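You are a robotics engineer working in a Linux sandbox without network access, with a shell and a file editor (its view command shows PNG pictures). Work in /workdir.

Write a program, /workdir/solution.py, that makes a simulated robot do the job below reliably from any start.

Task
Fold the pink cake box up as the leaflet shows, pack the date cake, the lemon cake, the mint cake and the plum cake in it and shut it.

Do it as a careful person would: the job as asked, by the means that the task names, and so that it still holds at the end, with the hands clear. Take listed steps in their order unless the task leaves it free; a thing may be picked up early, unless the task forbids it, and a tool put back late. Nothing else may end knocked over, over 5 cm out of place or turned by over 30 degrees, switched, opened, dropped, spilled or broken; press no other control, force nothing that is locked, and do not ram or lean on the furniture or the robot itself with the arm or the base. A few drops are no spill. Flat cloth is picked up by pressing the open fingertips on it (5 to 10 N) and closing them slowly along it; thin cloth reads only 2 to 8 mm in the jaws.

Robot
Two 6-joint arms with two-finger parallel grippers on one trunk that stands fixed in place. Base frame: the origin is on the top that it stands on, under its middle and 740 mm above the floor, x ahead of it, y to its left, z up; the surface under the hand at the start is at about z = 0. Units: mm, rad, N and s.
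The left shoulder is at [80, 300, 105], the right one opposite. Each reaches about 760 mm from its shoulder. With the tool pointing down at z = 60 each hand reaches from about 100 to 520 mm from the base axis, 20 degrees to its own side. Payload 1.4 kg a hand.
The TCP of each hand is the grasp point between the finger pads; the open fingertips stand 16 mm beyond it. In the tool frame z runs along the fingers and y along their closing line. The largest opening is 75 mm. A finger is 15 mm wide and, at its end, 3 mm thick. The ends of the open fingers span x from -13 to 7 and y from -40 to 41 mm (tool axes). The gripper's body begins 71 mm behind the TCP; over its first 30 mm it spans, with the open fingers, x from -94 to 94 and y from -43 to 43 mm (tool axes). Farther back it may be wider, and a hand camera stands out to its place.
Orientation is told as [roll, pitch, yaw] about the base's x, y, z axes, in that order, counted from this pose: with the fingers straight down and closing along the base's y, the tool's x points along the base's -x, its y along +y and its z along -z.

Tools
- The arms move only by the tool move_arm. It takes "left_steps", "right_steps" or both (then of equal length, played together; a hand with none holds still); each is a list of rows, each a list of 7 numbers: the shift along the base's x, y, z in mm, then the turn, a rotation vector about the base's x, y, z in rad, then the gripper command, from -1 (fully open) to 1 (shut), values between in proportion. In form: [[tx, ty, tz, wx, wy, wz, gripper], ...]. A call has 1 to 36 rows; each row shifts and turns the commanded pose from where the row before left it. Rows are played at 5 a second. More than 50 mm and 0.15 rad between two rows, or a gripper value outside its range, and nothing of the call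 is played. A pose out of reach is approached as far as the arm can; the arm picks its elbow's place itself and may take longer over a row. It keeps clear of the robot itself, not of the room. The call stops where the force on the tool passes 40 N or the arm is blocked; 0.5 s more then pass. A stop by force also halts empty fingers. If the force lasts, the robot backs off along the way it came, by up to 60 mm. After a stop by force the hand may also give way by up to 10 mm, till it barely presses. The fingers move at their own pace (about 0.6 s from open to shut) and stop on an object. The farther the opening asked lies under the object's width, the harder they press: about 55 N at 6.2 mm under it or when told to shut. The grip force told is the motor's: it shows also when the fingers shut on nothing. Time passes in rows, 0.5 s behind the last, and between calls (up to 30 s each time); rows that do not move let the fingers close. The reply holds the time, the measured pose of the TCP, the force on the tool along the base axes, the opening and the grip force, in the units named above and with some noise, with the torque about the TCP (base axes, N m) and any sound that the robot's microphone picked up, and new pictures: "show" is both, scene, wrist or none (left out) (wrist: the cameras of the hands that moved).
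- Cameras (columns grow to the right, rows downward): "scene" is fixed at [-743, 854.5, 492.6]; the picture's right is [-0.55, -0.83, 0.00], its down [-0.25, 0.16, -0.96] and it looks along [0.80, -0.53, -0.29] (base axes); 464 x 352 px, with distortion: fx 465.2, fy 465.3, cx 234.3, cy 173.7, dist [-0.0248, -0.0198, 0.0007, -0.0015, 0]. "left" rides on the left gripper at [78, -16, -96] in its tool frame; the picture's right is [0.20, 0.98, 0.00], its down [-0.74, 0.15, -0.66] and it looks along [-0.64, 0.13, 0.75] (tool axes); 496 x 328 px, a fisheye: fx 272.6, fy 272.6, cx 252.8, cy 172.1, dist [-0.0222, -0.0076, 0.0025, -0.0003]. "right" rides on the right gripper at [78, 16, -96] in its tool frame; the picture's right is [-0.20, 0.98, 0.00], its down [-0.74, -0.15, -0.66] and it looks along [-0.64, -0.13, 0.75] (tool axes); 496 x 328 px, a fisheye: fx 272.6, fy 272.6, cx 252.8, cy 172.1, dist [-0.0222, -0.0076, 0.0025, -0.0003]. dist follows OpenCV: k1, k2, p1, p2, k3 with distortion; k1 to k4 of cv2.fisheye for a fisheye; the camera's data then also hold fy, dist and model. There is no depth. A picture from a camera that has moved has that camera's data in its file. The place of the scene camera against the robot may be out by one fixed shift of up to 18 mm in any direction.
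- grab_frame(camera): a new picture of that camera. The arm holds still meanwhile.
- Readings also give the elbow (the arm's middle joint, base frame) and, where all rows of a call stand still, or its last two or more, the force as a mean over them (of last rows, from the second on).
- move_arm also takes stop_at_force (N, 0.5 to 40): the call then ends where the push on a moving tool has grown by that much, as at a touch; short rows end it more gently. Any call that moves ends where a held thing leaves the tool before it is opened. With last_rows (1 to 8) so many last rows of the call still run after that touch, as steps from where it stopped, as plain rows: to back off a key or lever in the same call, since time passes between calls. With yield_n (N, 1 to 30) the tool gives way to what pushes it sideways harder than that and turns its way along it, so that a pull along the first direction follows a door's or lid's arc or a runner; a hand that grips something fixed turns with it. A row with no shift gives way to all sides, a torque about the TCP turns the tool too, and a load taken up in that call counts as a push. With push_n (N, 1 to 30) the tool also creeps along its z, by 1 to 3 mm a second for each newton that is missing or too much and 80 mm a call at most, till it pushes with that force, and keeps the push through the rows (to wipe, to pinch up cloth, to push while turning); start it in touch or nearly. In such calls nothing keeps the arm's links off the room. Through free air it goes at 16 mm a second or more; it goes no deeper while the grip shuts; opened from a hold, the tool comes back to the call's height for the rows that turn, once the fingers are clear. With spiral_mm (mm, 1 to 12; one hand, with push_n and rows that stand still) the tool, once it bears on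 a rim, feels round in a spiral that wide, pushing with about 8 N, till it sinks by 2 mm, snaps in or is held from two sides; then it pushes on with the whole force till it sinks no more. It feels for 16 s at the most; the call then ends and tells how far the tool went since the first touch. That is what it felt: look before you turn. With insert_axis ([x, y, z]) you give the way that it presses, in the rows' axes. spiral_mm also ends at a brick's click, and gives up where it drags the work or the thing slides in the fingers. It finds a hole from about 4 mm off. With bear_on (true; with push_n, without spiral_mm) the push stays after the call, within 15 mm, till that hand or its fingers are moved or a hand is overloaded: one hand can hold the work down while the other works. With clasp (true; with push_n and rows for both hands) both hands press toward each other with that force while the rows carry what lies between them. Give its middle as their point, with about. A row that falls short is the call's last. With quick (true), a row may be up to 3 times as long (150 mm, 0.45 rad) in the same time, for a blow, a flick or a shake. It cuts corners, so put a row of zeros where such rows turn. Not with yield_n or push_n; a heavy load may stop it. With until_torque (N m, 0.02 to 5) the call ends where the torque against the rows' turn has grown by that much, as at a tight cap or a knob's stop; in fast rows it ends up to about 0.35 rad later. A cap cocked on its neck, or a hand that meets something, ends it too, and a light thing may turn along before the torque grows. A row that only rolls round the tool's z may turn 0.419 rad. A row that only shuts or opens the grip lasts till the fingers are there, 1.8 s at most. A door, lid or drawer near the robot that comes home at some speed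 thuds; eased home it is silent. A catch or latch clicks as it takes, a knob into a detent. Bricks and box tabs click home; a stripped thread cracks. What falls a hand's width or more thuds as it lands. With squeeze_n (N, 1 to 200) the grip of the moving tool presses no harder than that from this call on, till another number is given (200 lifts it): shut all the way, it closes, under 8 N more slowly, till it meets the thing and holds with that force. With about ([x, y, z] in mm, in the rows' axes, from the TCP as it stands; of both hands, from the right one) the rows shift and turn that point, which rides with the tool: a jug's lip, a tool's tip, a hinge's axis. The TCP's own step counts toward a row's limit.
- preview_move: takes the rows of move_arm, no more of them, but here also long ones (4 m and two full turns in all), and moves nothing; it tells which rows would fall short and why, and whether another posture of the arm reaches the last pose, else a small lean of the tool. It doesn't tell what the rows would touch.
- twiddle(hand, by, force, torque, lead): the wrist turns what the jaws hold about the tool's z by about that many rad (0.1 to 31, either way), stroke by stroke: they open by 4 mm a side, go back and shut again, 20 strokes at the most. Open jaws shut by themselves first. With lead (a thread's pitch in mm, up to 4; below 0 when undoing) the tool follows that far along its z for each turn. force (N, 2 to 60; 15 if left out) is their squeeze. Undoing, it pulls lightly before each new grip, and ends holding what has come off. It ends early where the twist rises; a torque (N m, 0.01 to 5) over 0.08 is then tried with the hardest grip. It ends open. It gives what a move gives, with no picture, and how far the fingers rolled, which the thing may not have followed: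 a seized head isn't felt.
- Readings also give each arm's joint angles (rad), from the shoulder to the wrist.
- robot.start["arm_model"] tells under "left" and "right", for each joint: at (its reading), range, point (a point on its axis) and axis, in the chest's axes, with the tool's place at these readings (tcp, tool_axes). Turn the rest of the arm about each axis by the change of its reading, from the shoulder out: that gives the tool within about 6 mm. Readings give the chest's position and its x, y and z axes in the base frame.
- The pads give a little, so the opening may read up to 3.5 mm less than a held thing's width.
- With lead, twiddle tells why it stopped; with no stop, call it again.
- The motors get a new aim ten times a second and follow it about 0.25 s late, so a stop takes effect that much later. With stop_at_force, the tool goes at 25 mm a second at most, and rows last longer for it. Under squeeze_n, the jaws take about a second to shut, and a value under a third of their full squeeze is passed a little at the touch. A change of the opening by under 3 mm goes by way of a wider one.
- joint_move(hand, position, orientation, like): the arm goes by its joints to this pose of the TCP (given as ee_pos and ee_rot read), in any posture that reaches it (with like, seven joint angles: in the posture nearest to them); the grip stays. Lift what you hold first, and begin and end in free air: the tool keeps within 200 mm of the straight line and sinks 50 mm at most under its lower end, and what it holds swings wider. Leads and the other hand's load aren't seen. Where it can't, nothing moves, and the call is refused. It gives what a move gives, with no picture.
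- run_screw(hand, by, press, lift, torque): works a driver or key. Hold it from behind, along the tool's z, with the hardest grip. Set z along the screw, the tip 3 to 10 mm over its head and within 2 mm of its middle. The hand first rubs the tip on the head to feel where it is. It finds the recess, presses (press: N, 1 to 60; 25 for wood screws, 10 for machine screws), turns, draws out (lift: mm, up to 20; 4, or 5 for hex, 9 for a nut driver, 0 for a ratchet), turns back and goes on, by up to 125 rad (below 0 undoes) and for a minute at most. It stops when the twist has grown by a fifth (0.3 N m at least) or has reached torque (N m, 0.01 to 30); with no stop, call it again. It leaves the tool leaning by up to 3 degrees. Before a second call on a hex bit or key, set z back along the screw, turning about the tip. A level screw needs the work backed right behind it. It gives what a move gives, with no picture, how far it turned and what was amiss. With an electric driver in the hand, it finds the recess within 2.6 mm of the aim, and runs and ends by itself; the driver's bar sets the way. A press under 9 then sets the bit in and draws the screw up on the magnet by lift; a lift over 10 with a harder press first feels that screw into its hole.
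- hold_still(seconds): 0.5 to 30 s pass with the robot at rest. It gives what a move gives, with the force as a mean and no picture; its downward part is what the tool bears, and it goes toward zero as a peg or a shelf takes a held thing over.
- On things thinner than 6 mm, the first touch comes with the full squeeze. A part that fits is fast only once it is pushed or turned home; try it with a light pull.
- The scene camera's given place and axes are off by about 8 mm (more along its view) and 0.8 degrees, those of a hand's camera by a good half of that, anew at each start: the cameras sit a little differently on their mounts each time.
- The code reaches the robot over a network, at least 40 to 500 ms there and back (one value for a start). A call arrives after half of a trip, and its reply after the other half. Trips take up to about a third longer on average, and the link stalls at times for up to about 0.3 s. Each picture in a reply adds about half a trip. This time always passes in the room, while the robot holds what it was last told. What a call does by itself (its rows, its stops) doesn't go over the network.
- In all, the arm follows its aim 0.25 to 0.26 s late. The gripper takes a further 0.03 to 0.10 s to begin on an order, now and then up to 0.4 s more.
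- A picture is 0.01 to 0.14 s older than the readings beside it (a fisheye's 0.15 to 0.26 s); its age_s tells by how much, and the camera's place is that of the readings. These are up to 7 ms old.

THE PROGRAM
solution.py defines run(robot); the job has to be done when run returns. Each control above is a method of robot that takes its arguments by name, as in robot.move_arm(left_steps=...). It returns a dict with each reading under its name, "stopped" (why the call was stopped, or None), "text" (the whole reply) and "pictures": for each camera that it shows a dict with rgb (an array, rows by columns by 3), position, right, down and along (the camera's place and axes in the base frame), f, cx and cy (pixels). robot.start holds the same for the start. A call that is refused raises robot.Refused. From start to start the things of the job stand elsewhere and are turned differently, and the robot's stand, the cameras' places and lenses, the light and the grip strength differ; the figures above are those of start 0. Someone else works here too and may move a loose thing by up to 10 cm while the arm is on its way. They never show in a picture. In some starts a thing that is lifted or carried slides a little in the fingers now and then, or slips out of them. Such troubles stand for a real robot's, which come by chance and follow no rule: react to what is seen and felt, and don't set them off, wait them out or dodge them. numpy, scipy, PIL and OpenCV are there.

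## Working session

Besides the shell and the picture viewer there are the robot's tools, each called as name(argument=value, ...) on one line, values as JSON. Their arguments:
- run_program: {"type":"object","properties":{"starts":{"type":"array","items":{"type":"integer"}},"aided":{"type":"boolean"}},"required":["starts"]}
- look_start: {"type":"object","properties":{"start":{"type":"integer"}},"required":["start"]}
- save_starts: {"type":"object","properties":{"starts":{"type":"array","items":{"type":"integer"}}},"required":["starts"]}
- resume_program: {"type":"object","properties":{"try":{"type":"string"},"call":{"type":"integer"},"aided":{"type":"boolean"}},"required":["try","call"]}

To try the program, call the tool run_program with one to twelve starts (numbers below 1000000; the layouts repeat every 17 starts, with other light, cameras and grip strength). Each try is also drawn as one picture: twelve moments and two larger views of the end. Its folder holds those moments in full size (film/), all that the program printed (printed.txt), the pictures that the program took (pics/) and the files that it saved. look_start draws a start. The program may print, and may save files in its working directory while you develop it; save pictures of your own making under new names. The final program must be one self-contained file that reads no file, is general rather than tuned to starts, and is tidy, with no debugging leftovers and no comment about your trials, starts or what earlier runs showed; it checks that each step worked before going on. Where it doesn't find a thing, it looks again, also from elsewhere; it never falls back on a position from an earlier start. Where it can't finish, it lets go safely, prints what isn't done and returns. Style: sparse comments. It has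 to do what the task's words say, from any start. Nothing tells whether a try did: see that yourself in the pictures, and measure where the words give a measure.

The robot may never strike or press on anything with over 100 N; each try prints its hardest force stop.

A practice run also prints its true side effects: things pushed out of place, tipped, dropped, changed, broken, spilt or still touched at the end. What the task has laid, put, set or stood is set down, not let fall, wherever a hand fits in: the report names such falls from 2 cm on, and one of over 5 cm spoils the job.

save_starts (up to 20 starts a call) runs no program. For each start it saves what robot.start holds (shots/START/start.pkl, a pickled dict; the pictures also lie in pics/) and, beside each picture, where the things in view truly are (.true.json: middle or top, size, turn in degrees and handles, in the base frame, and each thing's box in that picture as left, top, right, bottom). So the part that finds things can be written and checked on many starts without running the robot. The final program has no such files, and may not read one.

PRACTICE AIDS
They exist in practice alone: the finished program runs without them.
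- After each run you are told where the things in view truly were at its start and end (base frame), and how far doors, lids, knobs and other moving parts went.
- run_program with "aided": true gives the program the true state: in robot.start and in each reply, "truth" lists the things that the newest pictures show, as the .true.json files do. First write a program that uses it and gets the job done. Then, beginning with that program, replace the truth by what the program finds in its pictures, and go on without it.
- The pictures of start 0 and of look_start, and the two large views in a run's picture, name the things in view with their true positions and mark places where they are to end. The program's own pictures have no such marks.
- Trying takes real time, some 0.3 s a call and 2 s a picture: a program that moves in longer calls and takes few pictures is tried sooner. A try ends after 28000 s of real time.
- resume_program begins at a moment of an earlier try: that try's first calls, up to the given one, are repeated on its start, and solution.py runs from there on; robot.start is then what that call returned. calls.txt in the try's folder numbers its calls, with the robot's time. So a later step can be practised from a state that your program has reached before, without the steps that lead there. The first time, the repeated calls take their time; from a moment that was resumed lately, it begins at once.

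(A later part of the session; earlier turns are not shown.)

```bash
cd /workdir && for s in 8 9; do echo "## $s"; grep -v '^ *$' runs/119_start$s/printed.txt | awk '/DONE fold_ear bear-/{p=1} p' | cut -c1-170 | head -70; done
```

```text
## 8
DONE fold_ear bear- #188 t534 cpu64 {'fear-': 83, 'side+': 81, 'side-': 79, 'bear-': 90, 'bear+': 95}
  plan pry 0s (340,239,25) left z[ 0.3  0.1 -1. ] x[-1.   0.  -0.3] 10 17 hold [-19.   0.]
   #194 see l 0.83 h0.3 (343,241,25) d(-0,1,-0.8)
   #197 stopped in row 5 (left hand): the arm was blocked (hand on something outside)
  TROUBLE #197 the left arm was stopped in row 5 (left hand): the arm was blocked (hand on something outs ['fold_front', 'pry', 'nudge', 'follow', 'play']
   #202 see l 0.79 h0.3 (341,241,25) d(0,1,-0.1)
  plan pry 0s (341,242,25) left z[ 0.3  0.1 -1. ] x[-1.   0.  -0.3] 10 15 hold [-18.  -0.]
   #206 see l 0.83 h0.3 (342,243,25) d(-1,1,-0.6)
   #211 see l 0.80 h0.6 (342,243,25) d(1,2,-0.3) front -0(+3~1) top 37(-6~2)
   #215 see l 0.65 h1.1 (342,243,25) d(-1,1,-0.0)
   #217 see l 0.68 h1.3 (342,243,25) d(-0,-0,-0.1)
  slide (342,242,25) -> (280,197,27)
   #220 see l 0.41 h3.6 (282,192,27) d(1,6,0.4)
   #222 see l 0.75 h0.2 (282,192,27) d(-1,-4,0.4)
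  plan roll_front 4s (283,188,27) left 0 -30 21 hold [-165.  -16.]
   #226 see l 0.80 h0.3 (282,192,27) d(-1,0,0.7)
   #229 see l 0.27 h3.8 (279,190,27) d(2,1,0.7) front 5(+30~12) top 51(-13~15) back 8(-7~0) lid 8(-8~0)
   #231 see l 0.85 h0.4 (283,192,27) d(-2,-1,0.7) front -1(+0~1) top 40(-1~2)
 again fold_front front #231 t642 cpu75 
  plan roll_front 1s (281,190,28) left 0 -30 19 hold [-165.  -16.]
   #235 see l 0.81 h0.3 (283,192,27) d(-3,-1,0.2)
   #238 see l 0.13 h3.8 (279,191,27) d(1,-2,0.2) front 4(+31~12) top 51(-13~15) back 8(-8~0) lid 9(-8~0)
   #240 see l 0.80 h0.4 (283,193,27) d(-3,-2,0.4) front -1(+0~1) top 41(-1~2)
 again fold_front front #240 t666 cpu78 
  plan roll_front 1s (281,190,27) left 0 -30 23 hold [-165.  -16.]
   #244 see l 0.82 h0.3 (283,193,27) d(-2,-2,0.3)
   #247 see l 0.79 h0.6 (283,193,27) d(-2,-1,0.7) front -1(+1~1)? top 42(-1~2)
 again fold_front front #247 t686 cpu79 
  plan roll_front 1s (282,191,28) left 0 -30 17 hold [-165.  -16.]
   #251 see l 0.83 h0.3 (283,193,27) d(-2,-0,0.7)
   #254 see l 0.18 h3.8 (280,191,27) d(2,0,0.7) front 4(+31~12) top 53(-15~15) lid 8(-7~0)
   #256 see l 0.83 h0.6 (283,193,27) d(-2,-1,0.5) front 4(-4~2)? top 42(-1~2)
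 again fold_front front #256 t707 cpu80 
  plan roll_front 0s (282,191,28) left 0 -30 20 hold [-165.  -16.]
   #260 see l 0.81 h0.3 (283,193,27) d(-2,-1,0.3)
   #263 see l 0.78 h0.6 (283,193,27) d(-1,-0,0.8) front -0(+1~1)? top 43(-1~2)
 again fold_front front #263 t727 cpu81 
  plan roll_front 1s (282,192,28) left 0 -30 23 hold [-165.  -16.]
   #268 see l 0.84 h0.3 (283,193,27) d(-1,-0,0.6)
   #271 see l 0.77 h0.6 (284,193,27) d(-2,-0,0.7) front -0(+1~1)? top 44(-1~2)
 again fold_front front #271 t748 cpu82 
END ast):
  File "solution.py", line 2399, in run
    try: main(d)
         ~~~~^^^
  File "solution.py", line 2435, in main
    d.work()
    ~~~~~~^^
  File "solution.py", line 1938, in work
    self.achieve(*self.steps[0][1:])
    ~~~~~~~~~~~~^^^^^^^^^^^^^^^^^^^^
  File "solution.py", line 2353, in achieve
    Job.achieve(s, logged, name)
    ~~~~~~~~~~~^^^^^^^^^^^^^^^^^
  File "solution.py", line 1948, in achieve
    if step(self, name):
       ~~~~^^^^^^^^^^^^
  File "solution.py", line 2349, in logged
    if s.L.reply['time'] > s.limit or s.rounds > 6: raise RuntimeError('dev limit')
                                                    ^^^^^^^^^^^^^^^^^^^^^^^^^^^^^^^
RuntimeError: dev limit
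## 9
DONE fold_ear bear- #198 t611 cpu72 {'side+': 79, 'bear+': 95, 'side-': 79, 'bear-': 87}
   #202 see l 0.84 h0.3 (317,144,-8) d(-1,-0,-0.1)
  slide (316,144,-8) -> (295,142,-8)
   #204 see l 0.35 h3.4 (299,139,-8) d(-4,2,-0.1)
   #206 see l 0.81 h0.2 (299,139,-8) d(-2,3,-0.1)
  plan pry 3s (297,142,-8) left z[ 0.2  0.1 -1. ] x[ 1.  -0.   0.2] 10 18 hold [-19.  -0.]
   #211 see l 0.81 h0.2 (299,140,-8) d(-0,1,-0.0)
   #216 see l 0.83 h0.7 (300,140,-8) d(-1,2,0.1) front 0(+1~2) top 28(-9~3)
   #222 see l 0.83 h0.7 (300,140,-8) d(-1,2,0.1) front -0(+4~2) top 43(-8~3)
   #226 see l 0.83 h0.3 (301,141,-8) d(-1,-0,-0.0) top 43(-7~2)
  slide (300,141,-8) -> (238,139,4)
   #228 see l 0.85 h0.3 (244,139,4) d(-2,1,-0.2) top 42(-8~3)
   #229 see l 0.85 h0.3 (244,139,4) d(-1,1,-0.2) top 42(-8~3)
  slide (243,140,4) -> (239,151,12)
   #231 see l 0.83 h0.3 (242,153,13) d(-1,1,-0.3) top 42(-9~3)
  plan roll_front 7s (241,154,13) left 0 -30 18 hold [-165.  -48.]
   #236 see l 0.83 h0.3 (242,153,13) d(-1,1,-0.4)
   #238 see l 0.13 h3.8 (238,153,13) d(3,-0,-0.4) front 4(+31~12) top 54(-16~15) back 8(-7~0) lid 8(-8~0)
   #240 see l 0.85 h0.5 (242,154,13) d(-0,-2,-0.2) front -0(+1~1) top 43(-2~2)
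 again fold_front front #240 t745 cpu86 
  plan roll_front 1s (242,152,13) left 0 -30 19 hold [-165.  -47.]
   #244 see l 0.83 h0.3 (242,154,13) d(-1,-1,-0.4)
   #247 see l 0.15 h3.8 (239,153,13) d(3,-1,-0.4) front 4(+31~12) top 53(-15~15) lid 8(-8~0)
   #249 see l 0.82 h0.5 (242,154,13) d(-2,-3,-0.4) front -1(+1~1) top 44(-4~2)
 again fold_front front #249 t769 cpu87 
  plan roll_front 1s (240,150,13) left 0 -30 16 hold [-165.  -47.]
   #253 see l 0.83 h0.3 (242,154,13) d(-1,-1,-0.2)
   #256 see l 0.76 h0.6 (243,154,13) d(-2,0,0.0) front -1(+2~1) top 44(-5~2)
 again fold_front front #256 t791 cpu88 
  plan roll_front 1s (241,154,13) left 0 -30 17 hold [-165.  -16.]
   #261 see l 0.85 h0.3 (243,154,13) d(-1,0,-0.3)
   #263 see l 0.79 h0.6 (243,154,13) d(-2,-0,-0.0) front -0(+2~1) top 44(-5~2)
 again fold_front front #263 t812 cpu89 
  plan roll_front 1s (241,153,13) left 0 -30 18 hold [-165.  -16.]
   #267 see l 0.84 h0.3 (243,154,13) d(-1,0,-0.3)
   #269 see l 0.76 h0.6 (243,154,13) d(-2,0,-0.1) front -0(+2~1) top 44(-6~2)
 again fold_front front #269 t832 cpu91 
  plan roll_front 0s (241,154,13) left 0 -30 11 hold [-165.  -16.]
   #273 see l 0.84 h0.3 (243,154,13) d(-1,0,-0.3)
   #275 see l 0.78 h0.5 (243,154,13) d(-1,1,-0.0) front -1(+1~1) top 44(-4~2)
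 again fold_front front #275 t852 cpu92 
  plan roll_front 1s (242,155,13) left 0 -30 15 hold [-165.  -16.]
   #279 see l 0.84 h0.3 (243,154,13) d(-1,1,-0.3)
   #282 see l 0.79 h0.5 (243,154,13) d(-1,1,-0.1) front -1(+2~1) top 44(-4~2)
 again fold_front front #282 t873 cpu93 
END ast):
  File "solution.py", line 2399, in run
    try: main(d)
         ~~~~^^^
  File "solution.py", line 2435, in main
    d.work()
    ~~~~~~^^
  File "solution.py", line 1938, in work
    self.achieve(*self.steps[0][1:])
    ~~~~~~~~~~~~^^^^^^^^^^^^^^^^^^^^
  File "solution.py", line 2353, in achieve
    Job.achieve(s, logged, name)
    ~~~~~~~~~~~^^^^^^^^^^^^^^^^^
  File "solution.py", line 1948, in achieve
    if step(self, name):
       ~~~~^^^^^^^^^^^^
  File "solution.py", line 2349, in logged
    if s.L.reply['time'] > s.limit or s.rounds > 6: raise RuntimeError('dev limit')
                                                    ^^^^^^^^^^^^^^^^^^^^^^^^^^^^^^^
RuntimeError: dev limit
```

```bash
cd /workdir && for s in 2 15 5 6 10 13 20; do echo "## $s"; grep -v '^ *$' runs/119_start$s/printed.txt | awk '/DONE fold_ear bear-/{p=1} /DONE fold_front/{if(p)print; p=0} /^END/{p=0} p' | cut -c1-150 | head -48; done
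```

```text
## 2
DONE fold_ear bear- #170 t488 cpu90 {'side+': 76, 'fear-': 85, 'side-': 82, 'bear+': 96, 'bear-': 95}
  plan pry 0s (232,122,19) left z[ 0.3  0.1 -1. ] x[-1.   0.  -0.3] 10 20 hold [ 2. -0.]
   #175 see l 0.81 h0.4 (232,123,19) d(2,1,-0.3)
   #180 see l 0.80 h0.5 (232,123,19) d(2,2,0.7) front 15(+0~1) top 35(-1~2)
  plan roll_front 1s (233,125,20) left 0 -15 20 hold [-165.  -16.]
   #186 see l 0.77 h0.5 (232,123,19) d(1,0,0.7)
  TROUBLE #191 the jaws sit on the front wall ['fold_front', 'roll_front']
   #196 see l 0.65 h0.5 (213,124,21) d(0,-0,0.7) front 48(+23~2) top 56(-20~3) inner 12(-12~0)
  plan roll_front 1s (213,124,22) left 0 -15 10 hold [-34. -26.]
   #201 see l 0.68 h0.6 (213,124,21) d(12,-1,0.1) front 48(+19~2) top 55(-13~2) inner 12(-12~0)
  TROUBLE #206 the jaws sit on the front wall ['fold_front', 'roll_front']
   #211 see l 0.41 h6.8 (214,125,21) d(11,-1,0.1) front 48(+19~25) top 56(-13~3) inner 32(-32~0)
   #213 see l 0.46 h6.8 (214,125,21) d(11,-1,0.1) front 48(+19~25) top 56(-13~3) inner 32(-32~0)
   #215 see l 0.38 h8.6 (214,125,21) d(11,-1,0.1) front 48(+19~25) top 56(-13~4) inner 32(-32~0)
   #217 see l 0.58 h16.5 (214,125,21) d(11,-1,0.1) front 48(+19~26) top 56(-13~7) inner 32(-32~0)
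   #219 see l 0.81 h0.3 (214,125,21) d(0,-1,0.5) front 48(+1~1) top 56(+26~1) inner 32(-32~0)
  plan roll_front 1s (215,124,21) left 0 -30 11 hold [-165.   16.]
   #223 see l 0.80 h0.5 (214,125,21) d(1,-2,-0.1) top 56(+26~1) inner 32(-32~0)
   #228 stopped in row 7 (left hand): the force on the tool passed its limit at 45 N (the readings are from after the stop)
  TROUBLE #228 the left arm was stopped in row 7 (left hand): the force on the tool passed its limit at 4 ['fold_front', 'roll_front', 'insist', 'foll
   #233 see l 0.73 h0.3 (212,124,21) d(3,-1,0.5) front 49(+3~1) top 40(+47~1) inner 56(-55~0) fear+ 88(+8~1)
   #236 see l 0.56 h1.5 (212,124,21) d(3,-1,0.5) top 40(+47~1) inner 56(-55~0) fear+ 88(+8~1)
   #238 see l 0.76 h0.2 (212,124,21) d(6,1,0.7) top 40(+48~1) inner 56(-55~0) fear+ 88(+7~1)
  slide (217,127,22) -> (231,121,21)
   #241 see l 0.61 h3.4 (229,124,21) d(1,-4,0.5) top 39(+48~2) inner 55(-55~0) fear+ 88(+7~2)
   #243 see l 0.73 h0.2 (229,124,21) d(2,2,0.7) inner 55(-55~0) fear+ 88(+7~2)
  plan roll_front 4s (230,126,22) left 0 -15 19 hold [-165.  -16.]
   #248 see l 0.84 h0.5 (229,124,21) d(2,2,0.6) top 39(+45~1) inner 55(-55~0) fear+ 88(+7~2)
   #253 stopped in row 7 (left hand): the held thing left the tool
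   #260 see l 0.75 h7.6 (229,124,21) d(-2,0,0.8) front 48(-15~9) top 40(+39~6) inner 64(+2~31)
   #262 see l 0.73 h0.8 (229,124,21) d(-1,-1,0.7) front 48(-5~1) top 40(+30~4) inner 64(-24~3)
 again fold_front front #262 t814 cpu116 
  plan roll_front 1s (229,123,22) left 0 -15 21 hold [-165.  -16.]
   #268 see l 0.52 h1.4 (228,124,21) d(0,-1,0.7) top 40(+30~4) inner 64(-24~3)
   #270 see l 0.82 h0.2 (228,124,21) d(2,-2,0.4) top 40(+23~3) inner 64(-22~3)
  TROUBLE #276 the jaws sit on the front wall ['fold_front', 'roll_front']
   #281 see l 0.79 h0.3 (229,124,21) d(4,2,0.3) front 51(+1~1) top 26(+35~3) inner 66(-24~4)
  plan roll_front 1s (232,127,21) left 0 -15 21 hold [-165.  -16.]
   #285 see l 0.52 h1.4 (229,124,21) d(4,2,0.3) top 26(+35~3) inner 66(-24~4)
   #287 see l 0.75 h0.2 (229,124,21) d(1,2,0.0) top 26(+28~3) inner 66(-27~3)
   #298 see l 0.76 h4.6 (230,124,21) d(2,1,0.1) front 45(-18~7) top 26(+59~8) inner 69(+37~18)
   #300 see l 0.73 h0.9 (230,124,21) d(0,-1,0.1) front 45(-3~1) top 26(+31~4) inner 69(-28~4)
 again fold_front front #300 t947 cpu123 
  plan roll_front 1s (231,123,21) left 0 -15 23 hold [-165.  -16.]
   #304 see l 0.63 h0.6 (230,124,21) d(-3,-2,0.2) top 26(+30~6) inner 69(-27~6)
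   #317 see l 0.15 h5.0 (226,122,21) d(2,-2,0.2) front 49(+41~20) top 16(+74~8) inner 74(+16~20) lid 11(-10~0)
   #318 stopped in row 6 (left hand): the held thing left the tool
  TROUBLE #318 the left arm was stopped in row 6 (left hand): the held thing left the tool; the commanded ['fold_front', 'roll_front', 'after', 'see',
## 15
DONE fold_ear bear- #148 t473 cpu81 {'side+': 75, 'side-': 80, 'bear+': 96, 'bear-': 95}
  plan pry 0s (281,105,14) left z[ 0.   0.1 -1. ] x[-1.  0.  0.] 10 17 hold [22.  0.]
   #153 see l 0.81 h0.3 (282,103,13) d(0,3,0.7)
   #158 see l 0.81 h0.6 (282,104,14) d(1,2,0.2) front 0(+2~2) top 34(-5~2)
   #162 see l 0.82 h0.3 (282,104,14) d(1,-2,-0.0)
  slide (283,103,14) -> (263,124,14)
   #164 see l 0.83 h0.3 (263,116,13) d(0,-2,0.7)
  plan roll_front 4s (264,114,14) left 0 -30 11 hold [-165.  -48.]
   #169 see l 0.83 h0.3 (263,116,13) d(1,-0,0.3)
   #172 see l 0.19 h3.8 (260,115,13) d(4,-0,0.3) front 7(+28~12) top 46(-8~15) lid 8(-8~0)
   #174 see l 0.80 h0.6 (264,116,13) d(0,-1,0.9) front 2(-0~1) top 37(-2~2)
 again fold_front front #174 t554 cpu91 
  plan roll_front 1s (264,115,14) left 0 -30 11 hold [-165.  -48.]
   #178 see l 0.81 h0.3 (264,116,13) d(1,0,0.7)
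   #181 see l 0.74 h0.6 (264,116,13) d(-1,0,0.9) front 3(+1~1) top 39(-4~2)
 again fold_front front #181 t577 cpu92 
  plan roll_front 1s (263,116,14) left 0 -30 11 hold [-165.  -48.]
   #185 see l 0.81 h0.3 (264,116,13) d(1,1,0.5)
   #187 see l 0.18 h3.8 (261,115,13) d(4,1,0.5) front 7(+28~12) top 48(-10~15)
   #189 see l 0.86 h0.5 (264,116,13) d(2,-1,0.8) front 7(-5~1)? top 40(+0~2)
 again fold_front front #189 t601 cpu95 
  plan roll_front 1s (266,115,14) left 0 -30 10 hold [-165.  -48.]
   #193 see l 0.81 h0.3 (264,116,13) d(1,-0,0.3)
   #195 see l 0.74 h0.6 (264,116,13) d(-0,0,1.0) front 3(+1~1) top 40(-3~2)
 again fold_front front #195 t622 cpu96 
   #199 see l 0.83 h0.3 (264,116,13) d(1,-3,0.7)
  slide (265,113,14) -> (243,131,14)
   #201 see l 0.85 h0.3 (246,124,13) d(0,-3,0.4)
  plan roll_front 4s (247,121,13) left 0 -30 14 hold [-165.  -16.]
   #206 see l 0.80 h0.3 (246,124,13) d(0,-1,0.1)
   #208 see l 0.16 h3.8 (244,123,13) d(2,-1,0.1) front 8(+27~12) top 48(-10~15)
   #210 see l 0.77 h0.7 (247,124,13) d(0,-2,0.4) front 4(-0~1) top 41(-3~3)
 again fold_front front #210 t671 cpu103 
  plan roll_front 1s (248,122,13) left 0 -30 13 hold [-34.  -0.]
   #216 see l 0.81 h0.3 (247,124,13) d(-0,-2,-0.1)
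   #218 see l 0.81 h0.5 (247,124,13) d(-0,-1,0.7) front 33(-2~1) top 41(+2~2)
   #224 stopped in row 7 (left hand): the force on the tool passed its limit at 43 N (the readings are from after the stop)
  TROUBLE #224 the left arm was stopped in row 7 (left hand): the force on the tool passed its limit at 4 ['fold_front', 'roll_front', 'insist', 'foll
   #229 see l 0.71 h0.4 (201,134,19) d(1,-1,1.0) front 51(+5~2)
   #232 see l 0.70 h0.3 (201,134,19) d(1,-2,0.4)
  slide (202,132,19) -> (221,135,24)
   #234 see l 0.69 h1.4 (220,141,23) d(2,-0,0.5)
   #236 see l 0.78 h0.2 (220,141,23) d(1,-2,0.7)
  plan roll_front 3s (222,140,24) left 0 -15 19 hold [-165.  -16.]
   #241 see l 0.83 h0.5 (220,141,23) d(3,1,0.2)
   #246 stopped in row 6 (left hand): the force on the tool passed its limit at 43 N (the readings are from after the stop)
  TROUBLE #246 the left arm was stopped in row 6 (left hand): the force on the tool passed its limit at 4 ['fold_front', 'roll_front', 'insist', 'foll
   #251 see l 0.52 h6.2 (185,133,26) d(38,-8,-2.8) front 52(+2~25)
## 5
DONE fold_ear bear- #211 t608 cpu109 {'side+': 80, 'bear+': 96, 'side-': 85, 'bear-': 89, 'fear-': 85}
  plan pry 0s (329,151,-5) left z[ 0.2  0.1 -1. ] x[ 1.  -0.   0.2] 10 15 hold [-19.  -0.]
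   #217 see l 0.76 h0.2 (332,154,-6) d(-0,-1,0.9)
   #223 see l 0.80 h1.5 (333,154,-6) d(0,0,0.8) front -0(+0~2) top 11(-14~6)
   #225 see l 0.82 h0.6 (333,154,-6) d(0,1,0.7) front -0(-1~1) top 11(-1~2)
   #231 see l 0.80 h0.6 (334,154,-6) d(0,1,0.8) front 0(+1~1) top 39(-4~2)
   #235 see l 0.75 h0.3 (334,154,-6) d(1,0,0.6)
  slide (335,154,-5) -> (240,143,4)
   #237 see l 0.41 h3.4 (243,141,4) d(-3,3,0.5)
   #239 see l 0.48 h3.9 (243,141,4) d(-3,3,0.5)
   #241 see l 0.86 h0.2 (243,141,4) d(-2,-2,0.3)
   #243 see l 0.79 h0.3 (243,141,4) d(-1,-2,0.3)
  slide (242,139,4) -> (241,140,12)
   #245 see l 0.52 h3.4 (242,142,11) d(-1,-1,0.6)
   #247 see l 0.88 h0.2 (242,142,11) d(0,-1,0.4)
  plan roll_front 9s (243,141,11) left 0 -30 17 hold [-34.   0.]
   #252 see l 0.82 h0.3 (242,142,11) d(-0,-0,0.4)
   #255 see l 0.85 h0.5 (242,142,11) d(-0,-1,0.8) front 32(-1~1) top 40(+2~2)
   #262 heard: click, click
   #265 see l 0.85 h1.9 (244,143,11) d(4,-3,0.3) front 89(+4~2) inner 90(-5~8) side+ 89(-8~3)
   #267 see l 0.79 h1.5 (244,143,11) d(5,-3,0.4) front 89(+6~1) inner 90(-11~6)
   #269 see l 0.61 h1.5 (244,143,11) d(5,-3,0.4) front 89(+6~1) inner 90(-11~6)
   #271 see l 0.85 h1.4 (244,143,11) d(2,-2,0.4) front 89(+3~2) inner 90(-7~5)
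 again fold_front front #271 t790 cpu127 
DONE fold_front front #271 t790 cpu127 {'bear+': 95, 'bear-': 89}
## 6
DONE fold_ear bear- #166 t490 cpu88 {'side+': 80, 'bear+': 95, 'side-': 79, 'fear-': 81, 'bear-': 95}
  plan pry 0s (245,133,30) left z[ 0.   0.1 -1. ] x[-1.  0.  0.] 10 21 hold [-19.   0.]
   #171 see l 0.84 h0.3 (245,134,30) d(1,2,-0.1)
   #176 see l 0.84 h0.5 (245,134,30) d(3,2,0.3) front 16(+0~1) top 34(-1~2)
  plan roll_front 1s (246,137,30) left 0 -15 24 hold [-165.  -16.]
   #181 see l 0.83 h0.5 (246,135,30) d(-1,1,0.5)
   #186 stopped in row 7 (left hand): the held thing left the tool
   #192 heard: click, click
   #193 see l 0.75 h1.8 (246,134,30) d(0,1,0.5) front 89(-3~1) inner 91(-1~7) fear- 90(-9~2)
   #195 see l 0.59 h1.8 (246,134,30) d(0,1,0.5) front 89(-3~1) inner 91(-1~7) fear- 90(-9~2)
   #197 see l 0.81 h1.9 (246,134,30) d(-2,-1,0.0) front 89(-3~1) inner 91(-1~8)
   #199 see l 0.80 h1.9 (246,135,30) d(-3,-1,-0.1) front 89(-3~1) inner 91(-1~7)
 again fold_front front #199 t592 cpu95 
DONE fold_front front #199 t592 cpu95 {'side+': 80, 'bear+': 95, 'side-': 79, 'bear-': 95}
## 10
DONE fold_ear bear- #176 t537 cpu73 {'side+': 81, 'side-': 80, 'bear-': 96, 'bear+': 96}
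  plan pry 0s (246,139,39) left z[ 0.3  0.  -1. ] x[-1.   0.  -0.3] 10 21 hold [-18.   0.]
   #181 see l 0.79 h0.3 (246,140,39) d(2,3,-0.2)
   #186 see l 0.79 h0.5 (246,140,39) d(2,2,0.2) front 6(+0~1) top 34(-3~2)
  plan roll_front 1s (246,142,39) left 0 -15 24 hold [-165.  -16.]
   #191 see l 0.83 h0.3 (246,141,39) d(0,0,-0.0)
   #193 see l 0.81 h0.6 (246,141,39) d(1,-1,0.2) front 16(-0~2) top 35(-0~2)
   #203 heard: click, click
   #204 see l 0.78 h1.9 (247,141,39) d(3,1,-0.6) front 90(+3~1) top 81(+9~7) inner 98(-13~8)
   #206 see l 0.71 h1.5 (247,141,39) d(1,-1,-0.3) front 90(+2~1) top 81(+9~6) inner 98(-11~6)
   #208 see l 0.77 h1.4 (247,141,39) d(1,-2,-0.2) front 90(+2~1) top 81(+9~5) inner 98(-11~6)
 again fold_front front #208 t650 cpu78 
DONE fold_front front #208 t650 cpu78 {'inner': 98, 'top': 81, 'side+': 81, 'side-': 80, 'bear-': 96, 'bear+': 96}
## 13
DONE fold_ear bear- #137 t385 cpu46 {'side+': 79, 'side-': 81, 'bear+': 89, 'bear-': 95}
  plan pry 0s (300,-115,-60) right z[-0.3  0.1 -1. ] x[ 1.   0.  -0.3] 10 17 hold [-19.   0.]
   #143 see r 0.82 h0.3 (301,-117,-60) d(2,-3,0.2)
   #148 see r 0.79 h0.5 (302,-118,-60) d(0,-2,-0.4) front 16(+0~1) top 33(-1~2)
  plan roll_front 1s (300,-119,-60) right 1 -15 24 hold [-233.   16.]
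   #153 see r 0.82 h0.5 (302,-118,-60) d(0,-1,-0.6)
   #158 stopped in row 7 (right hand): the held thing left the tool
   #164 heard: click, click
   #165 see r 0.81 h2.0 (302,-118,-60) d(4,-2,0.3) front 90(+4~1) top 81(+9~7) inner 98(-14~8)
   #167 see r 0.69 h1.9 (302,-118,-60) d(3,2,0.0) front 90(+3~1) top 81(+9~7) inner 98(-12~8)
   #169 see r 0.77 h2.5 (302,-119,-60) d(0,3,-0.1) front 90(+2~1) top 81(+14~7) inner 98(-6~10)
   #171 see r 0.75 h1.8 (302,-119,-60) d(0,3,0.0) front 90(+1~1)? top 81(+14~7) inner 98(-5~7)?
 again fold_front front #171 t487 cpu53 
DONE fold_front front #171 t487 cpu53 {'inner': 98, 'top': 81, 'side+': 79, 'bear+': 89, 'bear-': 95}
## 20
DONE fold_ear bear- #180 t458 cpu58 {'bear+': 95, 'side+': 80, 'bear-': 95, 'side-': 80, 'front': -2}
  plan pry 0s (310,-94,-52) right z[ 0.  0. -1.] x[ 1. -0. -0.] 10 18 hold [ 1. -0.]
   #186 see r 0.78 h0.3 (306,-100,-53) d(-0,4,0.1)
   #191 see r 0.78 h0.6 (307,-100,-53) d(-2,4,-0.2) front 17(-0~1) top 34(-0~2)
  plan roll_front 1s (309,-96,-53) right 1 -15 23 hold [-199.  -16.]
   #196 see r 0.73 h0.5 (307,-100,-53) d(-2,5,-0.5)
   #205 heard: click, click
   #206 see r 0.78 h1.9 (307,-101,-53) d(0,3,0.5) front 89(+4~1) top 82(+8~7) inner 97(-12~7)
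   #208 see r 0.69 h1.8 (307,-101,-53) d(-0,8,0.5) front 89(+3~1) top 82(+7~7) inner 97(-10~7)
   #210 see r 0.73 h1.8 (307,-101,-53) d(-0,8,0.6) front 89(+3~1) top 82(+8~7) inner 97(-10~7)
   #212 see r 0.78 h1.7 (307,-101,-53) d(-0,8,0.7) front 89(+3~1) inner 97(-9~7)
 again fold_front front #212 t557 cpu63 
DONE fold_front front #212 t557 cpu63 {'bear+': 95, 'side+': 80, 'bear-': 95, 'inner': 97, 'top': 82}
```

```bash
cd /workdir && B=1 python3 tools/tr.py 119 2 183 196 front top inner; echo; B=1 python3 tools/tr.py 119 15 213 229 front top inner fear+ fear- side+ side-; echo;  B=1 python3 tools/tr.py 119 15 238 251 front top inner; echo; B=1 python3 tools/tr.py 119 6 178 193 front top inner; echo;  B=1 python3 tools/tr.py 119 10 190 204 front top inner; echo;  B=1 python3 tools/tr.py 119 5 252 265 front top inner
```

```text
183 move l 0 (179,45,138) F (0,1,1) o0 r 7 (-165,-16,64) F (0,1,0) o0  
184 move l 0 (179,45,139) F (-1,1,0) o0 r 13 (-165,-19,5) F (2,2,-20) o0  
185 move l 5 (207,0,69) F (1,-1,0) o50 r 0 (-165,-19,5) F (2,2,-21) o0  
186 pic l (232,123,19) front 15/15 top 35/34 inner 1/0
187 move l 22 (86,1,49) F (-0,1,-10) o34 r 0 (-164,-18,5) F (1,3,-21) o0  
188 hold l 0 (87,1,49) F (1,-0,-9) o34 r 0 (-164,-18,5) F (1,2,-21) o0  
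189 move l 7 (78,2,46) F (1,-1,-26) o38 r 0 (-164,-18,5) F (1,1,-21) o0  
190 move l 8 (81,2,45) F (1,-0,-23) o52 r 0 (-164,-18,5) F (2,-0,-21) o0  
191 move l 7 (71,3,39) F (3,-5,-38) o32 r 0 (-164,-18,4) F (0,2,-20) o0  
192 move l 6 (86,1,62) F (-2,-0,-0) o57 r 0 (-164,-18,5) F (2,1,-22) o0  
193 move l 0 (86,1,62) F (-2,-0,-1) o57 r 7 (-164,-14,63) F (-0,-1,1) o0  
194 move l 6 (76,53,91) F (0,1,0) o57 r 0 (-164,-14,63) F (-0,-1,1) o0  
195 move l 0 (76,53,91) F (1,1,-0) o57 r 3 (-134,-57,97) F (1,1,2) o0  
196 pic l (213,123,21) front 48/70 top 56/35 inner 12/0

213 move l 0 (156,75,89) F (-1,0,-0) o40 r 7 (-36,1,60) F (1,3,1) o0  
214 move l 0 (155,75,89) F (-1,1,-0) o40 r 13 (-38,-3,5) F (6,-1,-22) o0  
215 move l 18 (157,-0,70) F (3,-1,1) o62 r 0 (-38,-3,5) F (4,-1,-22) o0  
216 pic l (247,122,12) front 4/3 top 40/38 inner 1/0 fear+ 89/90 fear- 86/86 side+ 75/76 side- 80/82
217 move l 36 (120,1,113) F (0,-1,0) o40 r 0 (-37,-3,5) F (5,0,-20) o0  
218 pic l (246,123,13) front 33/31 top 41/43 inner 2/0 fear+ 89/89 fear- 86/86 side+ 75/76 side- 80/83
219 move l 3 (184,3,94) F (3,-1,2) o50 r 0 (-37,-4,5) F (5,0,-22) o0  
220 move l 19 (91,-2,54) F (-0,0,-8) o34 r 0 (-37,-4,5) F (5,-0,-22) o0  
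221 hold l 0 (94,-2,52) F (1,0,-9) o34 r 0 (-36,-4,5) F (4,0,-21) o0  
222 move l 7 (79,-1,47) F (2,-3,-23) o38 r 0 (-36,-4,5) F (4,0,-20) o0  
223 move l 8 (85,-2,47) F (-1,-4,-24) o52 r 0 (-36,-4,5) F (5,0,-21) o0  
224 move l 7 (73,-3,50) F (-0,-1,-6) o29 r 0 (-33,-3,9) F (1,1,-4) o0 stopped in row 7 (left hand): the force on the tool passed i 
225 move l 5 (79,-4,60) F (-2,0,-0) o54 r 0 (-33,-3,9) F (1,0,-2) o0  
226 move l 0 (79,-4,61) F (-1,-1,0) o54 r 5 (-34,-5,58) F (-1,-0,1) o0  
227 move l 11 (75,114,82) F (1,0,1) o54 r 0 (-34,-5,58) F (-0,0,2) o0  
228 move l 0 (75,114,82) F (2,-0,0) o54 r 6 (-150,-65,92) F (0,-2,0) o0  
229 pic l (202,133,20) front 51/56 top 56/51 inner 2/0 fear+ 90/90 fear- 86/87 side+ 74/76 side- 80/83

238 move l 0 (142,-31,135) F (-0,0,1) o50 r 10 (-166,-14,61) F (1,1,0) o0  
239 move l 0 (142,-31,135) F (0,-0,1) o50 r 13 (-166,-17,6) F (3,2,-22) o0  
240 move l 6 (150,-0,107) F (1,-1,-0) o50 r 0 (-166,-17,6) F (3,1,-22) o0  
241 pic l (222,142,23) front 50/54 top 56/55 inner 2/0
242 move l 17 (87,3,51) F (2,1,-10) o34 r 0 (-167,-21,6) F (2,-1,-23) o0  
243 hold l 0 (88,3,51) F (1,0,-10) o34 r 0 (-166,-21,6) F (3,-0,-22) o0  
244 move l 7 (75,5,46) F (2,-1,-25) o38 r 0 (-166,-21,6) F (2,-0,-23) o0  
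245 move l 8 (82,4,47) F (-0,-1,-25) o52 r 0 (-167,-21,6) F (1,1,-23) o0  
246 move l 7 (69,3,50) F (-0,0,-4) o28 r 0 (-169,-19,9) F (-0,0,-2) o0 stopped in row 6 (left hand): the force on the tool passed i 
247 move l 6 (37,15,60) F (-2,2,-2) o53 r 0 (-169,-19,9) F (0,1,-1) o0  
248 move l 0 (37,15,60) F (-2,1,-3) o53 r 5 (-177,-38,61) F (1,-1,2) o0  
249 move l 9 (78,35,127) F (1,-2,1) o53 r 0 (-177,-38,61) F (1,-0,-0) o0  
250 move l 0 (78,35,127) F (0,-0,1) o53 r 3 (-139,-70,92) F (-0,1,1) o0  
251 pic l (222,142,23) front 52/54 top 57/55 inner 2/0

178 move l 0 (202,-1,72) F (1,-1,0) o0 r 5 (-163,-15,66) F (3,4,1) o0  
179 move l 0 (203,-1,72) F (1,-1,0) o0 r 13 (-166,-16,3) F (4,2,-21) o0  
180 move l 6 (210,1,70) F (1,-0,0) o50 r 0 (-166,-16,3) F (2,2,-20) o0  
181 pic l (244,135,30) front 16/17 top 34/33 inner 1/0
182 move l 22 (87,3,49) F (0,0,-8) o34 r 0 (-164,-16,3) F (2,1,-20) o0  
183 hold l 0 (87,3,49) F (0,0,-8) o34 r 0 (-164,-16,3) F (2,1,-20) o0  
184 move l 7 (76,4,42) F (-1,0,-20) o38 r 0 (-164,-16,3) F (2,-1,-20) o0  
185 move l 8 (77,11,21) F (3,1,-4) o53 r 0 (-164,-16,3) F (2,-1,-20) o0  
186 move l 7 (74,13,3) F (-0,0,-5) o27 r 0 (-166,-17,6) F (0,-0,-2) o0 stopped in row 7 (left hand): the held thing left the tool;  
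187 move l 0 (74,13,4) F (-0,-1,-2) o27 r 3 (-163,-16,3) F (2,-2,-22) o0  
188 move l 3 (73,12,3) F (0,-1,-6) o27 r 0 (-163,-16,3) F (2,-2,-22) o0  
189 move l 7 (82,12,12) F (1,-2,2) o8 r 0 (-163,-16,3) F (2,-2,-20) o0  
190 move l 7 (81,12,2) F (-1,-2,-18) o10 r 0 (-163,-16,3) F (2,-1,-19) o0  
191 move l 7 (80,-0,81) F (-0,-0,1) o30 r 0 (-163,-16,3) F (0,-1,-20) o0  
192 move l 17 (81,-0,83) F (1,0,1) o5 r 0 (-163,-16,3) F (2,-1,-21) o0  click
193 pic l (245,134,30) front 89/87 top 88/91 inner 91/90

190 move l 2 (156,-1,71) F (-1,1,-0) o62 r 0 (-168,-18,4) F (2,-0,-20) o0  
191 pic l (246,141,38) front 6/6 top 34/32 inner -1/0
192 move l 36 (121,2,112) F (1,-1,2) o40 r 0 (-167,-18,4) F (4,1,-21) o0  
193 pic l (246,140,39) front 16/16 top 35/35 inner 1/0
194 move l 3 (209,2,70) F (2,-1,1) o50 r 0 (-168,-16,4) F (4,-1,-21) o0  
195 move l 22 (85,1,49) F (1,1,-7) o35 r 0 (-168,-16,4) F (3,-0,-21) o0  
196 hold l 0 (86,1,49) F (1,1,-9) o34 r 0 (-167,-16,4) F (2,-0,-19) o0  
197 move l 7 (77,2,43) F (0,0,-21) o38 r 0 (-167,-16,4) F (3,-0,-20) o0  
198 move l 8 (79,9,22) F (2,0,-3) o52 r 0 (-167,-16,4) F (3,0,-20) o0  
199 move l 7 (73,12,3) F (-0,-0,-12) o28 r 0 (-167,-16,4) F (3,-0,-20) o0  
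200 move l 7 (82,11,14) F (0,-3,2) o9 r 0 (-167,-17,4) F (2,-1,-20) o0  
201 move l 7 (81,12,3) F (-2,-1,-18) o9 r 0 (-167,-17,4) F (3,-1,-20) o0  
202 move l 7 (82,-1,80) F (-0,-0,1) o30 r 0 (-167,-17,4) F (2,-0,-21) o0  
203 move l 17 (81,-2,86) F (-1,1,1) o6 r 0 (-167,-17,4) F (3,0,-21) o0  click
204 pic l (249,143,38) front 90/92 top 81/90 inner 98/85

252 pic l (242,141,11) front 1/3 top 39/34 inner -0/0
253 move l 36 (121,2,62) F (2,-1,1) o40 r 0 (-34,-4,8) F (4,1,-22) o0  
254 move l 3 (119,3,112) F (1,1,2) o40 r 0 (-34,-4,8) F (5,1,-22) o0  
255 pic l (242,141,11) front 32/31 top 40/42 inner 2/0
256 move l 3 (182,2,90) F (3,-0,2) o50 r 0 (-34,-3,8) F (5,1,-22) o0  
257 move l 20 (82,2,48) F (2,1,-7) o34 r 0 (-34,-3,8) F (5,1,-22) o0  
258 hold l 0 (83,2,48) F (1,1,-8) o34 r 0 (-33,-3,8) F (5,1,-22) o0  
259 move l 7 (72,11,18) F (1,1,-5) o38 r 0 (-33,-3,8) F (3,1,-22) o0  
260 move l 7 (75,9,5) F (-0,-2,-12) o30 r 0 (-33,-3,8) F (5,0,-22) o0  
261 move l 7 (86,9,9) F (1,-0,8) o8 r 0 (-32,-3,8) F (5,1,-21) o0  
262 move l 7 (85,10,4) F (-2,-2,-18) o9 r 0 (-32,-3,8) F (4,1,-21) o0  click
263 move l 7 (84,1,84) F (-0,-1,2) o30 r 0 (-32,-3,8) F (4,2,-20) o0  
264 move l 17 (83,-1,87) F (0,0,1) o7 r 0 (-32,-3,8) F (5,1,-22) o0  
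265 pic l (248,140,11) front 89/94 top 89/90 inner 90/85
```

```bash
cd /workdir && for s in 5 6 10 13 20; do echo "## $s"; grep -v '^ *$' runs/119_start$s/printed.txt | awk '/DONE pack 4/{p=1} /^END/{p=0} p' | cut -c1-190 | head -34; done
```

```text
## 5
DONE pack 4 #467 t1367 cpu266 {'bear+': 86, 'back': 48, 'wing+': 88, 'lid': 13, 'bear-': 89, 'wing-': 95, 'tuck': 77}
  plan logged 8s (387,79,15) right 30 (40, 15) 90 9 hold [72. 11.]
   #471 see r 0.57 h1.7 (387,79,14) d(0,-0,0.5)
   #473 see r 0.59 h2.6 (387,79,14) d(0,-0,0.5)
   #475 see r 0.86 h0.2 (387,79,14) d(-1,-4,0.0)
   #478 see l 0.69 h0.4 (386,79,14) d(-1,-1,-0.1)
   #480 see l 0.70 h0.4 (386,79,14) d(-2,-1,-0.1)
   #494 see r 0.86 h0.5 (373,73,19) d(3,-3,-0.1) lid 92(-1~1) tuck 87(-13~4)
 again shut lid #494 t1468 cpu286 
DONE shut lid #494 t1468 cpu286 {'bear+': 86, 'back': 90, 'wing+': 88, 'lid': 92, 'bear-': 89, 'wing-': 95, 'tuck': 87}
## 6
DONE pack 4 #391 t1153 cpu196 {'bear+': 86, 'back': 43, 'wing+': 93, 'lid': 12, 'bear-': 94, 'wing-': 95, 'tuck': 71}
   #393 see l 0.90 h0.3 (391,138,34) d(-3,1,-0.7) bear+ 86(+9~1)
  slide (388,137,33) -> (373,114,33)
   #395 see l 0.68 h0.3 (373,124,34) d(-5,4,-0.5) bear+ 86(+9~2)
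  plan logged 3s (366,125,34) right 0 (40, 15) 90 18 hold [72. 11.]
   #399 see r 0.72 h0.6 (373,124,34) d(-2,2,0.2)
   #401 see l 0.71 h0.3 (372,124,34) d(0,1,-0.4)
   #403 see l 0.66 h0.3 (372,123,34) d(1,2,-0.4)
   #416 see r 0.86 h0.4 (360,115,36) d(2,-1,-0.2) lid 94(-1~1) tuck 86(-15~2)
 again shut lid #416 t1240 cpu203 
DONE shut lid #416 t1240 cpu203 {'bear+': 86, 'back': 90, 'wing+': 93, 'lid': 94, 'bear-': 94, 'wing-': 94, 'tuck': 86}
## 10
DONE pack 4 #391 t1221 cpu160 {'inner': 101, 'top': 78, 'back': 42, 'bear-': 95, 'wing-': 90, 'lid': 12, 'wing+': 91, 'bear+': 86, 'tuck': 77}
   #393 see l 0.91 h0.3 (343,252,42) d(-1,1,0.3) top 78(+12~0) inner 101(-11~0) bear+ 86(+9~1)
  slide (341,252,42) -> (346,254,49)
   #395 see l 0.76 h0.3 (340,258,49) d(-4,3,-0.0) top 78(+12~0) inner 101(-11~0) bear+ 86(+9~2)
  plan logged 4s (336,257,49) right 0 (70, 45) 90 7 hold [72. 11.]
   #399 see r 0.73 h0.6 (340,258,49) d(-0,-1,0.5) top 78(+12~0) inner 101(-11~0)
   #401 see l 0.84 h0.4 (340,258,49) d(-1,-1,0.9) top 78(+12~0) inner 101(-11~0)
   #403 see l 0.89 h0.3 (340,257,49) d(-1,-0,0.4) top 78(+12~0) inner 101(-11~0)
   #416 see r 0.16 h5.0 (367,345,60) d(-91,-20,-10.6) top 78(+12~0) inner 101(-11~0) back 66(+22~8) lid 58(+32~20) tuck 51(+24~3)
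   #418 see r 0.09 h5.0 (366,345,60) d(-90,-21,-10.6) top 78(+12~0) inner 101(-11~0) back 52(+36~8) lid 53(+37~20) tuck 57(+19~3)
   #420 see r 0.19 h6.8 (366,345,60) d(-90,-21,-10.6) top 78(+12~0) inner 101(-11~0) back 52(+36~9) lid 53(+37~20) tuck 57(+19~4)
   #422 see r 0.82 h0.6 (366,345,60) d(-3,-1,-0.8) top 78(+12~0) inner 101(-11~0) lid 53(-6~1) tuck 57(+19~7)
 again shut lid #422 t1329 cpu177 
  TROUBLE #422 no place was found where both hands reach the box ['shut', 'arrange', 'arrange']
   #427 see l 0.73 h0.7 (366,345,60) d(3,1,0.4) top 78(+12~0) inner 101(-11~0) lid 53(-6~3) tuck 57(+19~8) bear+ 89(+7~9)
  TROUBLE #427 no place was found where both hands reach the box ['shut', 'arrange', 'arrange']
   #432 see l 0.74 h0.8 (366,345,60) d(2,-0,0.2) top 78(+12~0) inner 101(-11~0) lid 53(-5~3) tuck 57(+19~8) bear+ 89(+7~9)
  TROUBLE #432 no place was found where both hands reach the box ['shut', 'arrange', 'arrange']
   #437 see l 0.74 h0.6 (366,345,60) d(3,0,0.4) top 78(+12~0) inner 101(-11~0) lid 53(-4~2) tuck 57(+19~8) bear+ 89(+7~9)
  TROUBLE #437 no place was found where both hands reach the box ['shut', 'arrange', 'arrange']
   #442 see l 0.74 h0.7 (366,345,60) d(3,-1,0.1) top 78(+12~0) inner 101(-11~0) lid 53(-4~3) tuck 57(+19~8) bear+ 89(+7~9)
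  TROUBLE #442 no place was found where both hands reach the box ['shut', 'arrange', 'arrange']
   #447 see l 0.76 h0.7 (366,345,60) d(3,0,0.2) top 78(+12~0) inner 101(-11~0) lid 53(-5~3) tuck 57(+19~9) bear+ 89(+7~9)
  TROUBLE #447 no place was found where both hands reach the box ['shut', 'arrange', 'arrange']
   #452 see l 0.74 h0.8 (366,345,60) d(3,-1,0.1) top 78(+12~0) inner 101(-11~0) lid 53(-4~3) tuck 57(+19~9) bear+ 89(+7~10)
## 13
DONE pack 4 #395 t1041 cpu107 {'inner': 98, 'top': 81, 'wing+': 89, 'bear+': 89, 'tuck': 71, 'lid': 10, 'back': 42, 'wing-': 103, 'bear-': 86}
  plan logged 0s (298,-136,-64) left -30 (40, 15) 90 11 hold [71. -6.]
   #399 see l 0.78 h0.6 (298,-135,-64) d(1,2,0.2) top 81(+9~0) inner 98(-8~0)
   #401 see r 0.84 h0.6 (298,-135,-64) d(0,-2,-0.1) top 81(+9~0) inner 98(-8~0)
   #403 see r 0.73 h0.8 (298,-134,-64) d(1,-3,-0.1) top 81(+9~0) inner 98(-8~0)
   #417 see l 0.00 h5.0 (267,-265,-108) d(-131,-13,43.9) top 81(+9~0) inner 98(-8~0) back 66(+22~8) lid 59(+31~20) tuck 37(+35~3)
   #419 see l 0.06 h5.0 (267,-265,-108) d(-131,-13,43.9) top 81(+9~0) inner 98(-8~0) lid 60(+30~20) tuck 42(+31~3)
   #421 see l 0.06 h6.9 (280,-262,-115) d(-120,-39,50.9) top 81(+9~0) inner 98(-8~0) lid 50(+40~20) tuck 42(+31~4)
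   #423 see l 0.46 h15.4 (280,-262,-115) d(-120,-39,50.9) top 81(+9~0) inner 98(-8~0) lid 53(+37~21) tuck 42(+31~7)
   #425 see l 0.59 h20.9 (317,-267,-130) d(-86,-101,65.9) top 81(+9~0) inner 98(-8~0) lid 54(+36~23)
   #427 see l 0.48 h25.4 (318,-267,-130) d(-86,-101,65.9) top 81(+9~0) inner 98(-8~0) lid 47(+43~26)
  TROUBLE #428 the box is not seen plainly ['shut', 'after', 'see', 'see']
   #433 see r 0.44 h38.1 (327,-269,-135) d(-71,-116,70.9) top 81(+9~0) inner 98(-8~0) lid 47(+43~25)? tuck 51(+22~23)
   #435 see r 0.60 h31.6 (327,-269,-135) d(-71,-116,70.9) top 81(+9~0) inner 98(-8~0) back 42(+46~24) lid 49(+41~25)
   #437 see r 0.75 h1.6 (327,-269,-135) d(7,3,89.7) top 81(+9~0) back 41(+48~1) lid 46(+51~6) tuck 50(+22~23)
DONE shut lid #437 t1166 cpu148 {'inner': 98, 'top': 81, 'wing+': 88, 'bear+': 89, 'tuck': 50, 'lid': 46, 'back': 41, 'wing-': 102, 'bear-': 92}
## 20
DONE pack 4 #389 t985 cpu105 {'wing+': 92, 'bear+': 94, 'tuck': 73, 'lid': 11, 'back': 43, 'wing-': 93, 'bear-': 93, 'inner': 97, 'top': 82}
  plan logged 0s (313,-117,-66) left -30 (65, 20) 90 24 hold [71. -6.]
   #393 see l 0.75 h0.6 (309,-127,-66) d(-1,4,0.5) top 82(+7~0)
   #395 see r 0.81 h0.6 (308,-126,-67) d(-5,2,1.1) top 82(+7~0)
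   #397 see r 0.71 h0.7 (308,-126,-67) d(-6,1,1.0) top 82(+7~0)
   #411 see l 0.03 h5.0 (351,-211,-102) d(-79,-62,36.0) top 82(+7~0) back 65(+23~8) lid 60(+30~20) tuck 32(+43~3)
   #413 see l 0.14 h5.0 (348,-212,-102) d(-81,-59,36.0) top 82(+7~0) lid 54(+36~20) tuck 32(+43~3)
   #415 see l 0.78 h0.4 (348,-212,-102) d(-4,3,1.1) top 82(+7~0) lid 54(+1~1) tuck 32(+43~4)
 again shut lid #415 t1057 cpu110 
  plan logged 0s (352,-208,-101) left 0 (70, 45) 0 25 hold [70. -0.]
   #418 see l 0.85 h0.4 (348,-212,-102) d(2,6,1.7) top 82(+7~0)
   #420 see r 0.22 h1.9 (335,-285,-101) d(-72,5,0.7) top 82(+7~0) back 73(+16~2) lid 58(+12~6)
   #422 see r 0.24 h3.2 (335,-285,-101) d(-72,5,0.7) top 82(+7~0) back 73(+16~2) lid 58(+12~6)
   #424 see r 0.65 h0.5 (335,-285,-101) d(-19,1,-0.2) top 82(+7~0) back 73(+15~2) lid 58(+15~2) tuck 32(+36~2)
   #426 see r 0.67 h0.3 (335,-285,-101) d(-19,0,-0.2) top 82(+7~0) back 73(+15~1) lid 58(+15~2) tuck 32(+35~2)
   #440 see l 0.17 h5.0 (358,-326,-117) d(-44,-44,15.8) top 82(+7~0) back 64(+24~8) lid 60(+30~20) tuck 32(+35~3)
   #442 see l 0.18 h5.0 (358,-326,-117) d(-44,-44,15.8) top 82(+7~0) back 53(+35~8) lid 55(+35~20)
   #444 see l 0.69 h0.3 (358,-325,-117) d(-4,4,0.8) top 82(+7~0) lid 55(-2~1)
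 again shut lid #444 t1139 cpu123 
   #446 see r 0.56 h1.6 (358,-325,-117) d(-4,4,0.8) top 82(+7~0)
   #448 see r 0.59 h2.7 (358,-325,-117) d(-4,4,0.8) top 82(+7~0)
   #450 see r 0.74 h0.1 (358,-325,-117) d(-9,0,0.5) top 82(+7~0)
  slide (362,-318,-117) -> (352,-295,-116)
   #453 see r 0.66 h0.2 (361,-301,-120) d(-10,-1,0.8) top 82(+7~0)
  plan logged 9s (366,-292,-119) left 55 (70, 45) -90 13 hold [70.  0.]
   #457 see l 0.10 h1.6 (362,-301,-121) d(-10,-2,1.8) top 82(+7~0) back 48(+7~1) tuck 32(+35~5)
   #459 see l 0.65 h0.4 (362,-301,-121) d(-5,4,1.1) top 82(+7~0)
   #462 see r 0.57 h1.9 (351,-326,-119) d(-32,1,-0.9) top 82(+7~0) tuck 32(+35~6)
   #464 see r 0.58 h3.0 (358,-325,-116) d(-28,-3,-3.9) top 82(+7~0) back 80(+9~2) lid 61(+9~6) tuck 31(+36~6)
   #466 see r 0.55 h6.5 (351,-327,-120) d(-33,0,0.1) top 82(+7~0) back 81(+8~4) lid 61(+9~7) tuck 74(-7~6)
   #468 see r 0.66 h0.5 (351,-327,-120) d(-8,-2,0.9) top 82(+7~0) tuck 26(+16~10)
  TROUBLE #468 the lid sticks ['shut']
   #470 right hand out of reach, approached as far as the arm can: row 4 (row 4: joint 4 at its end (1 is at the shoulder); short by 7.0 mm and 0.0 rad)
   #473 see r 0.72 h1.2 (351,-326,-119) d(-10,-3,0.5) top 82(+7~0) lid 61(-42~5)? tuck 30(+12~11)
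```

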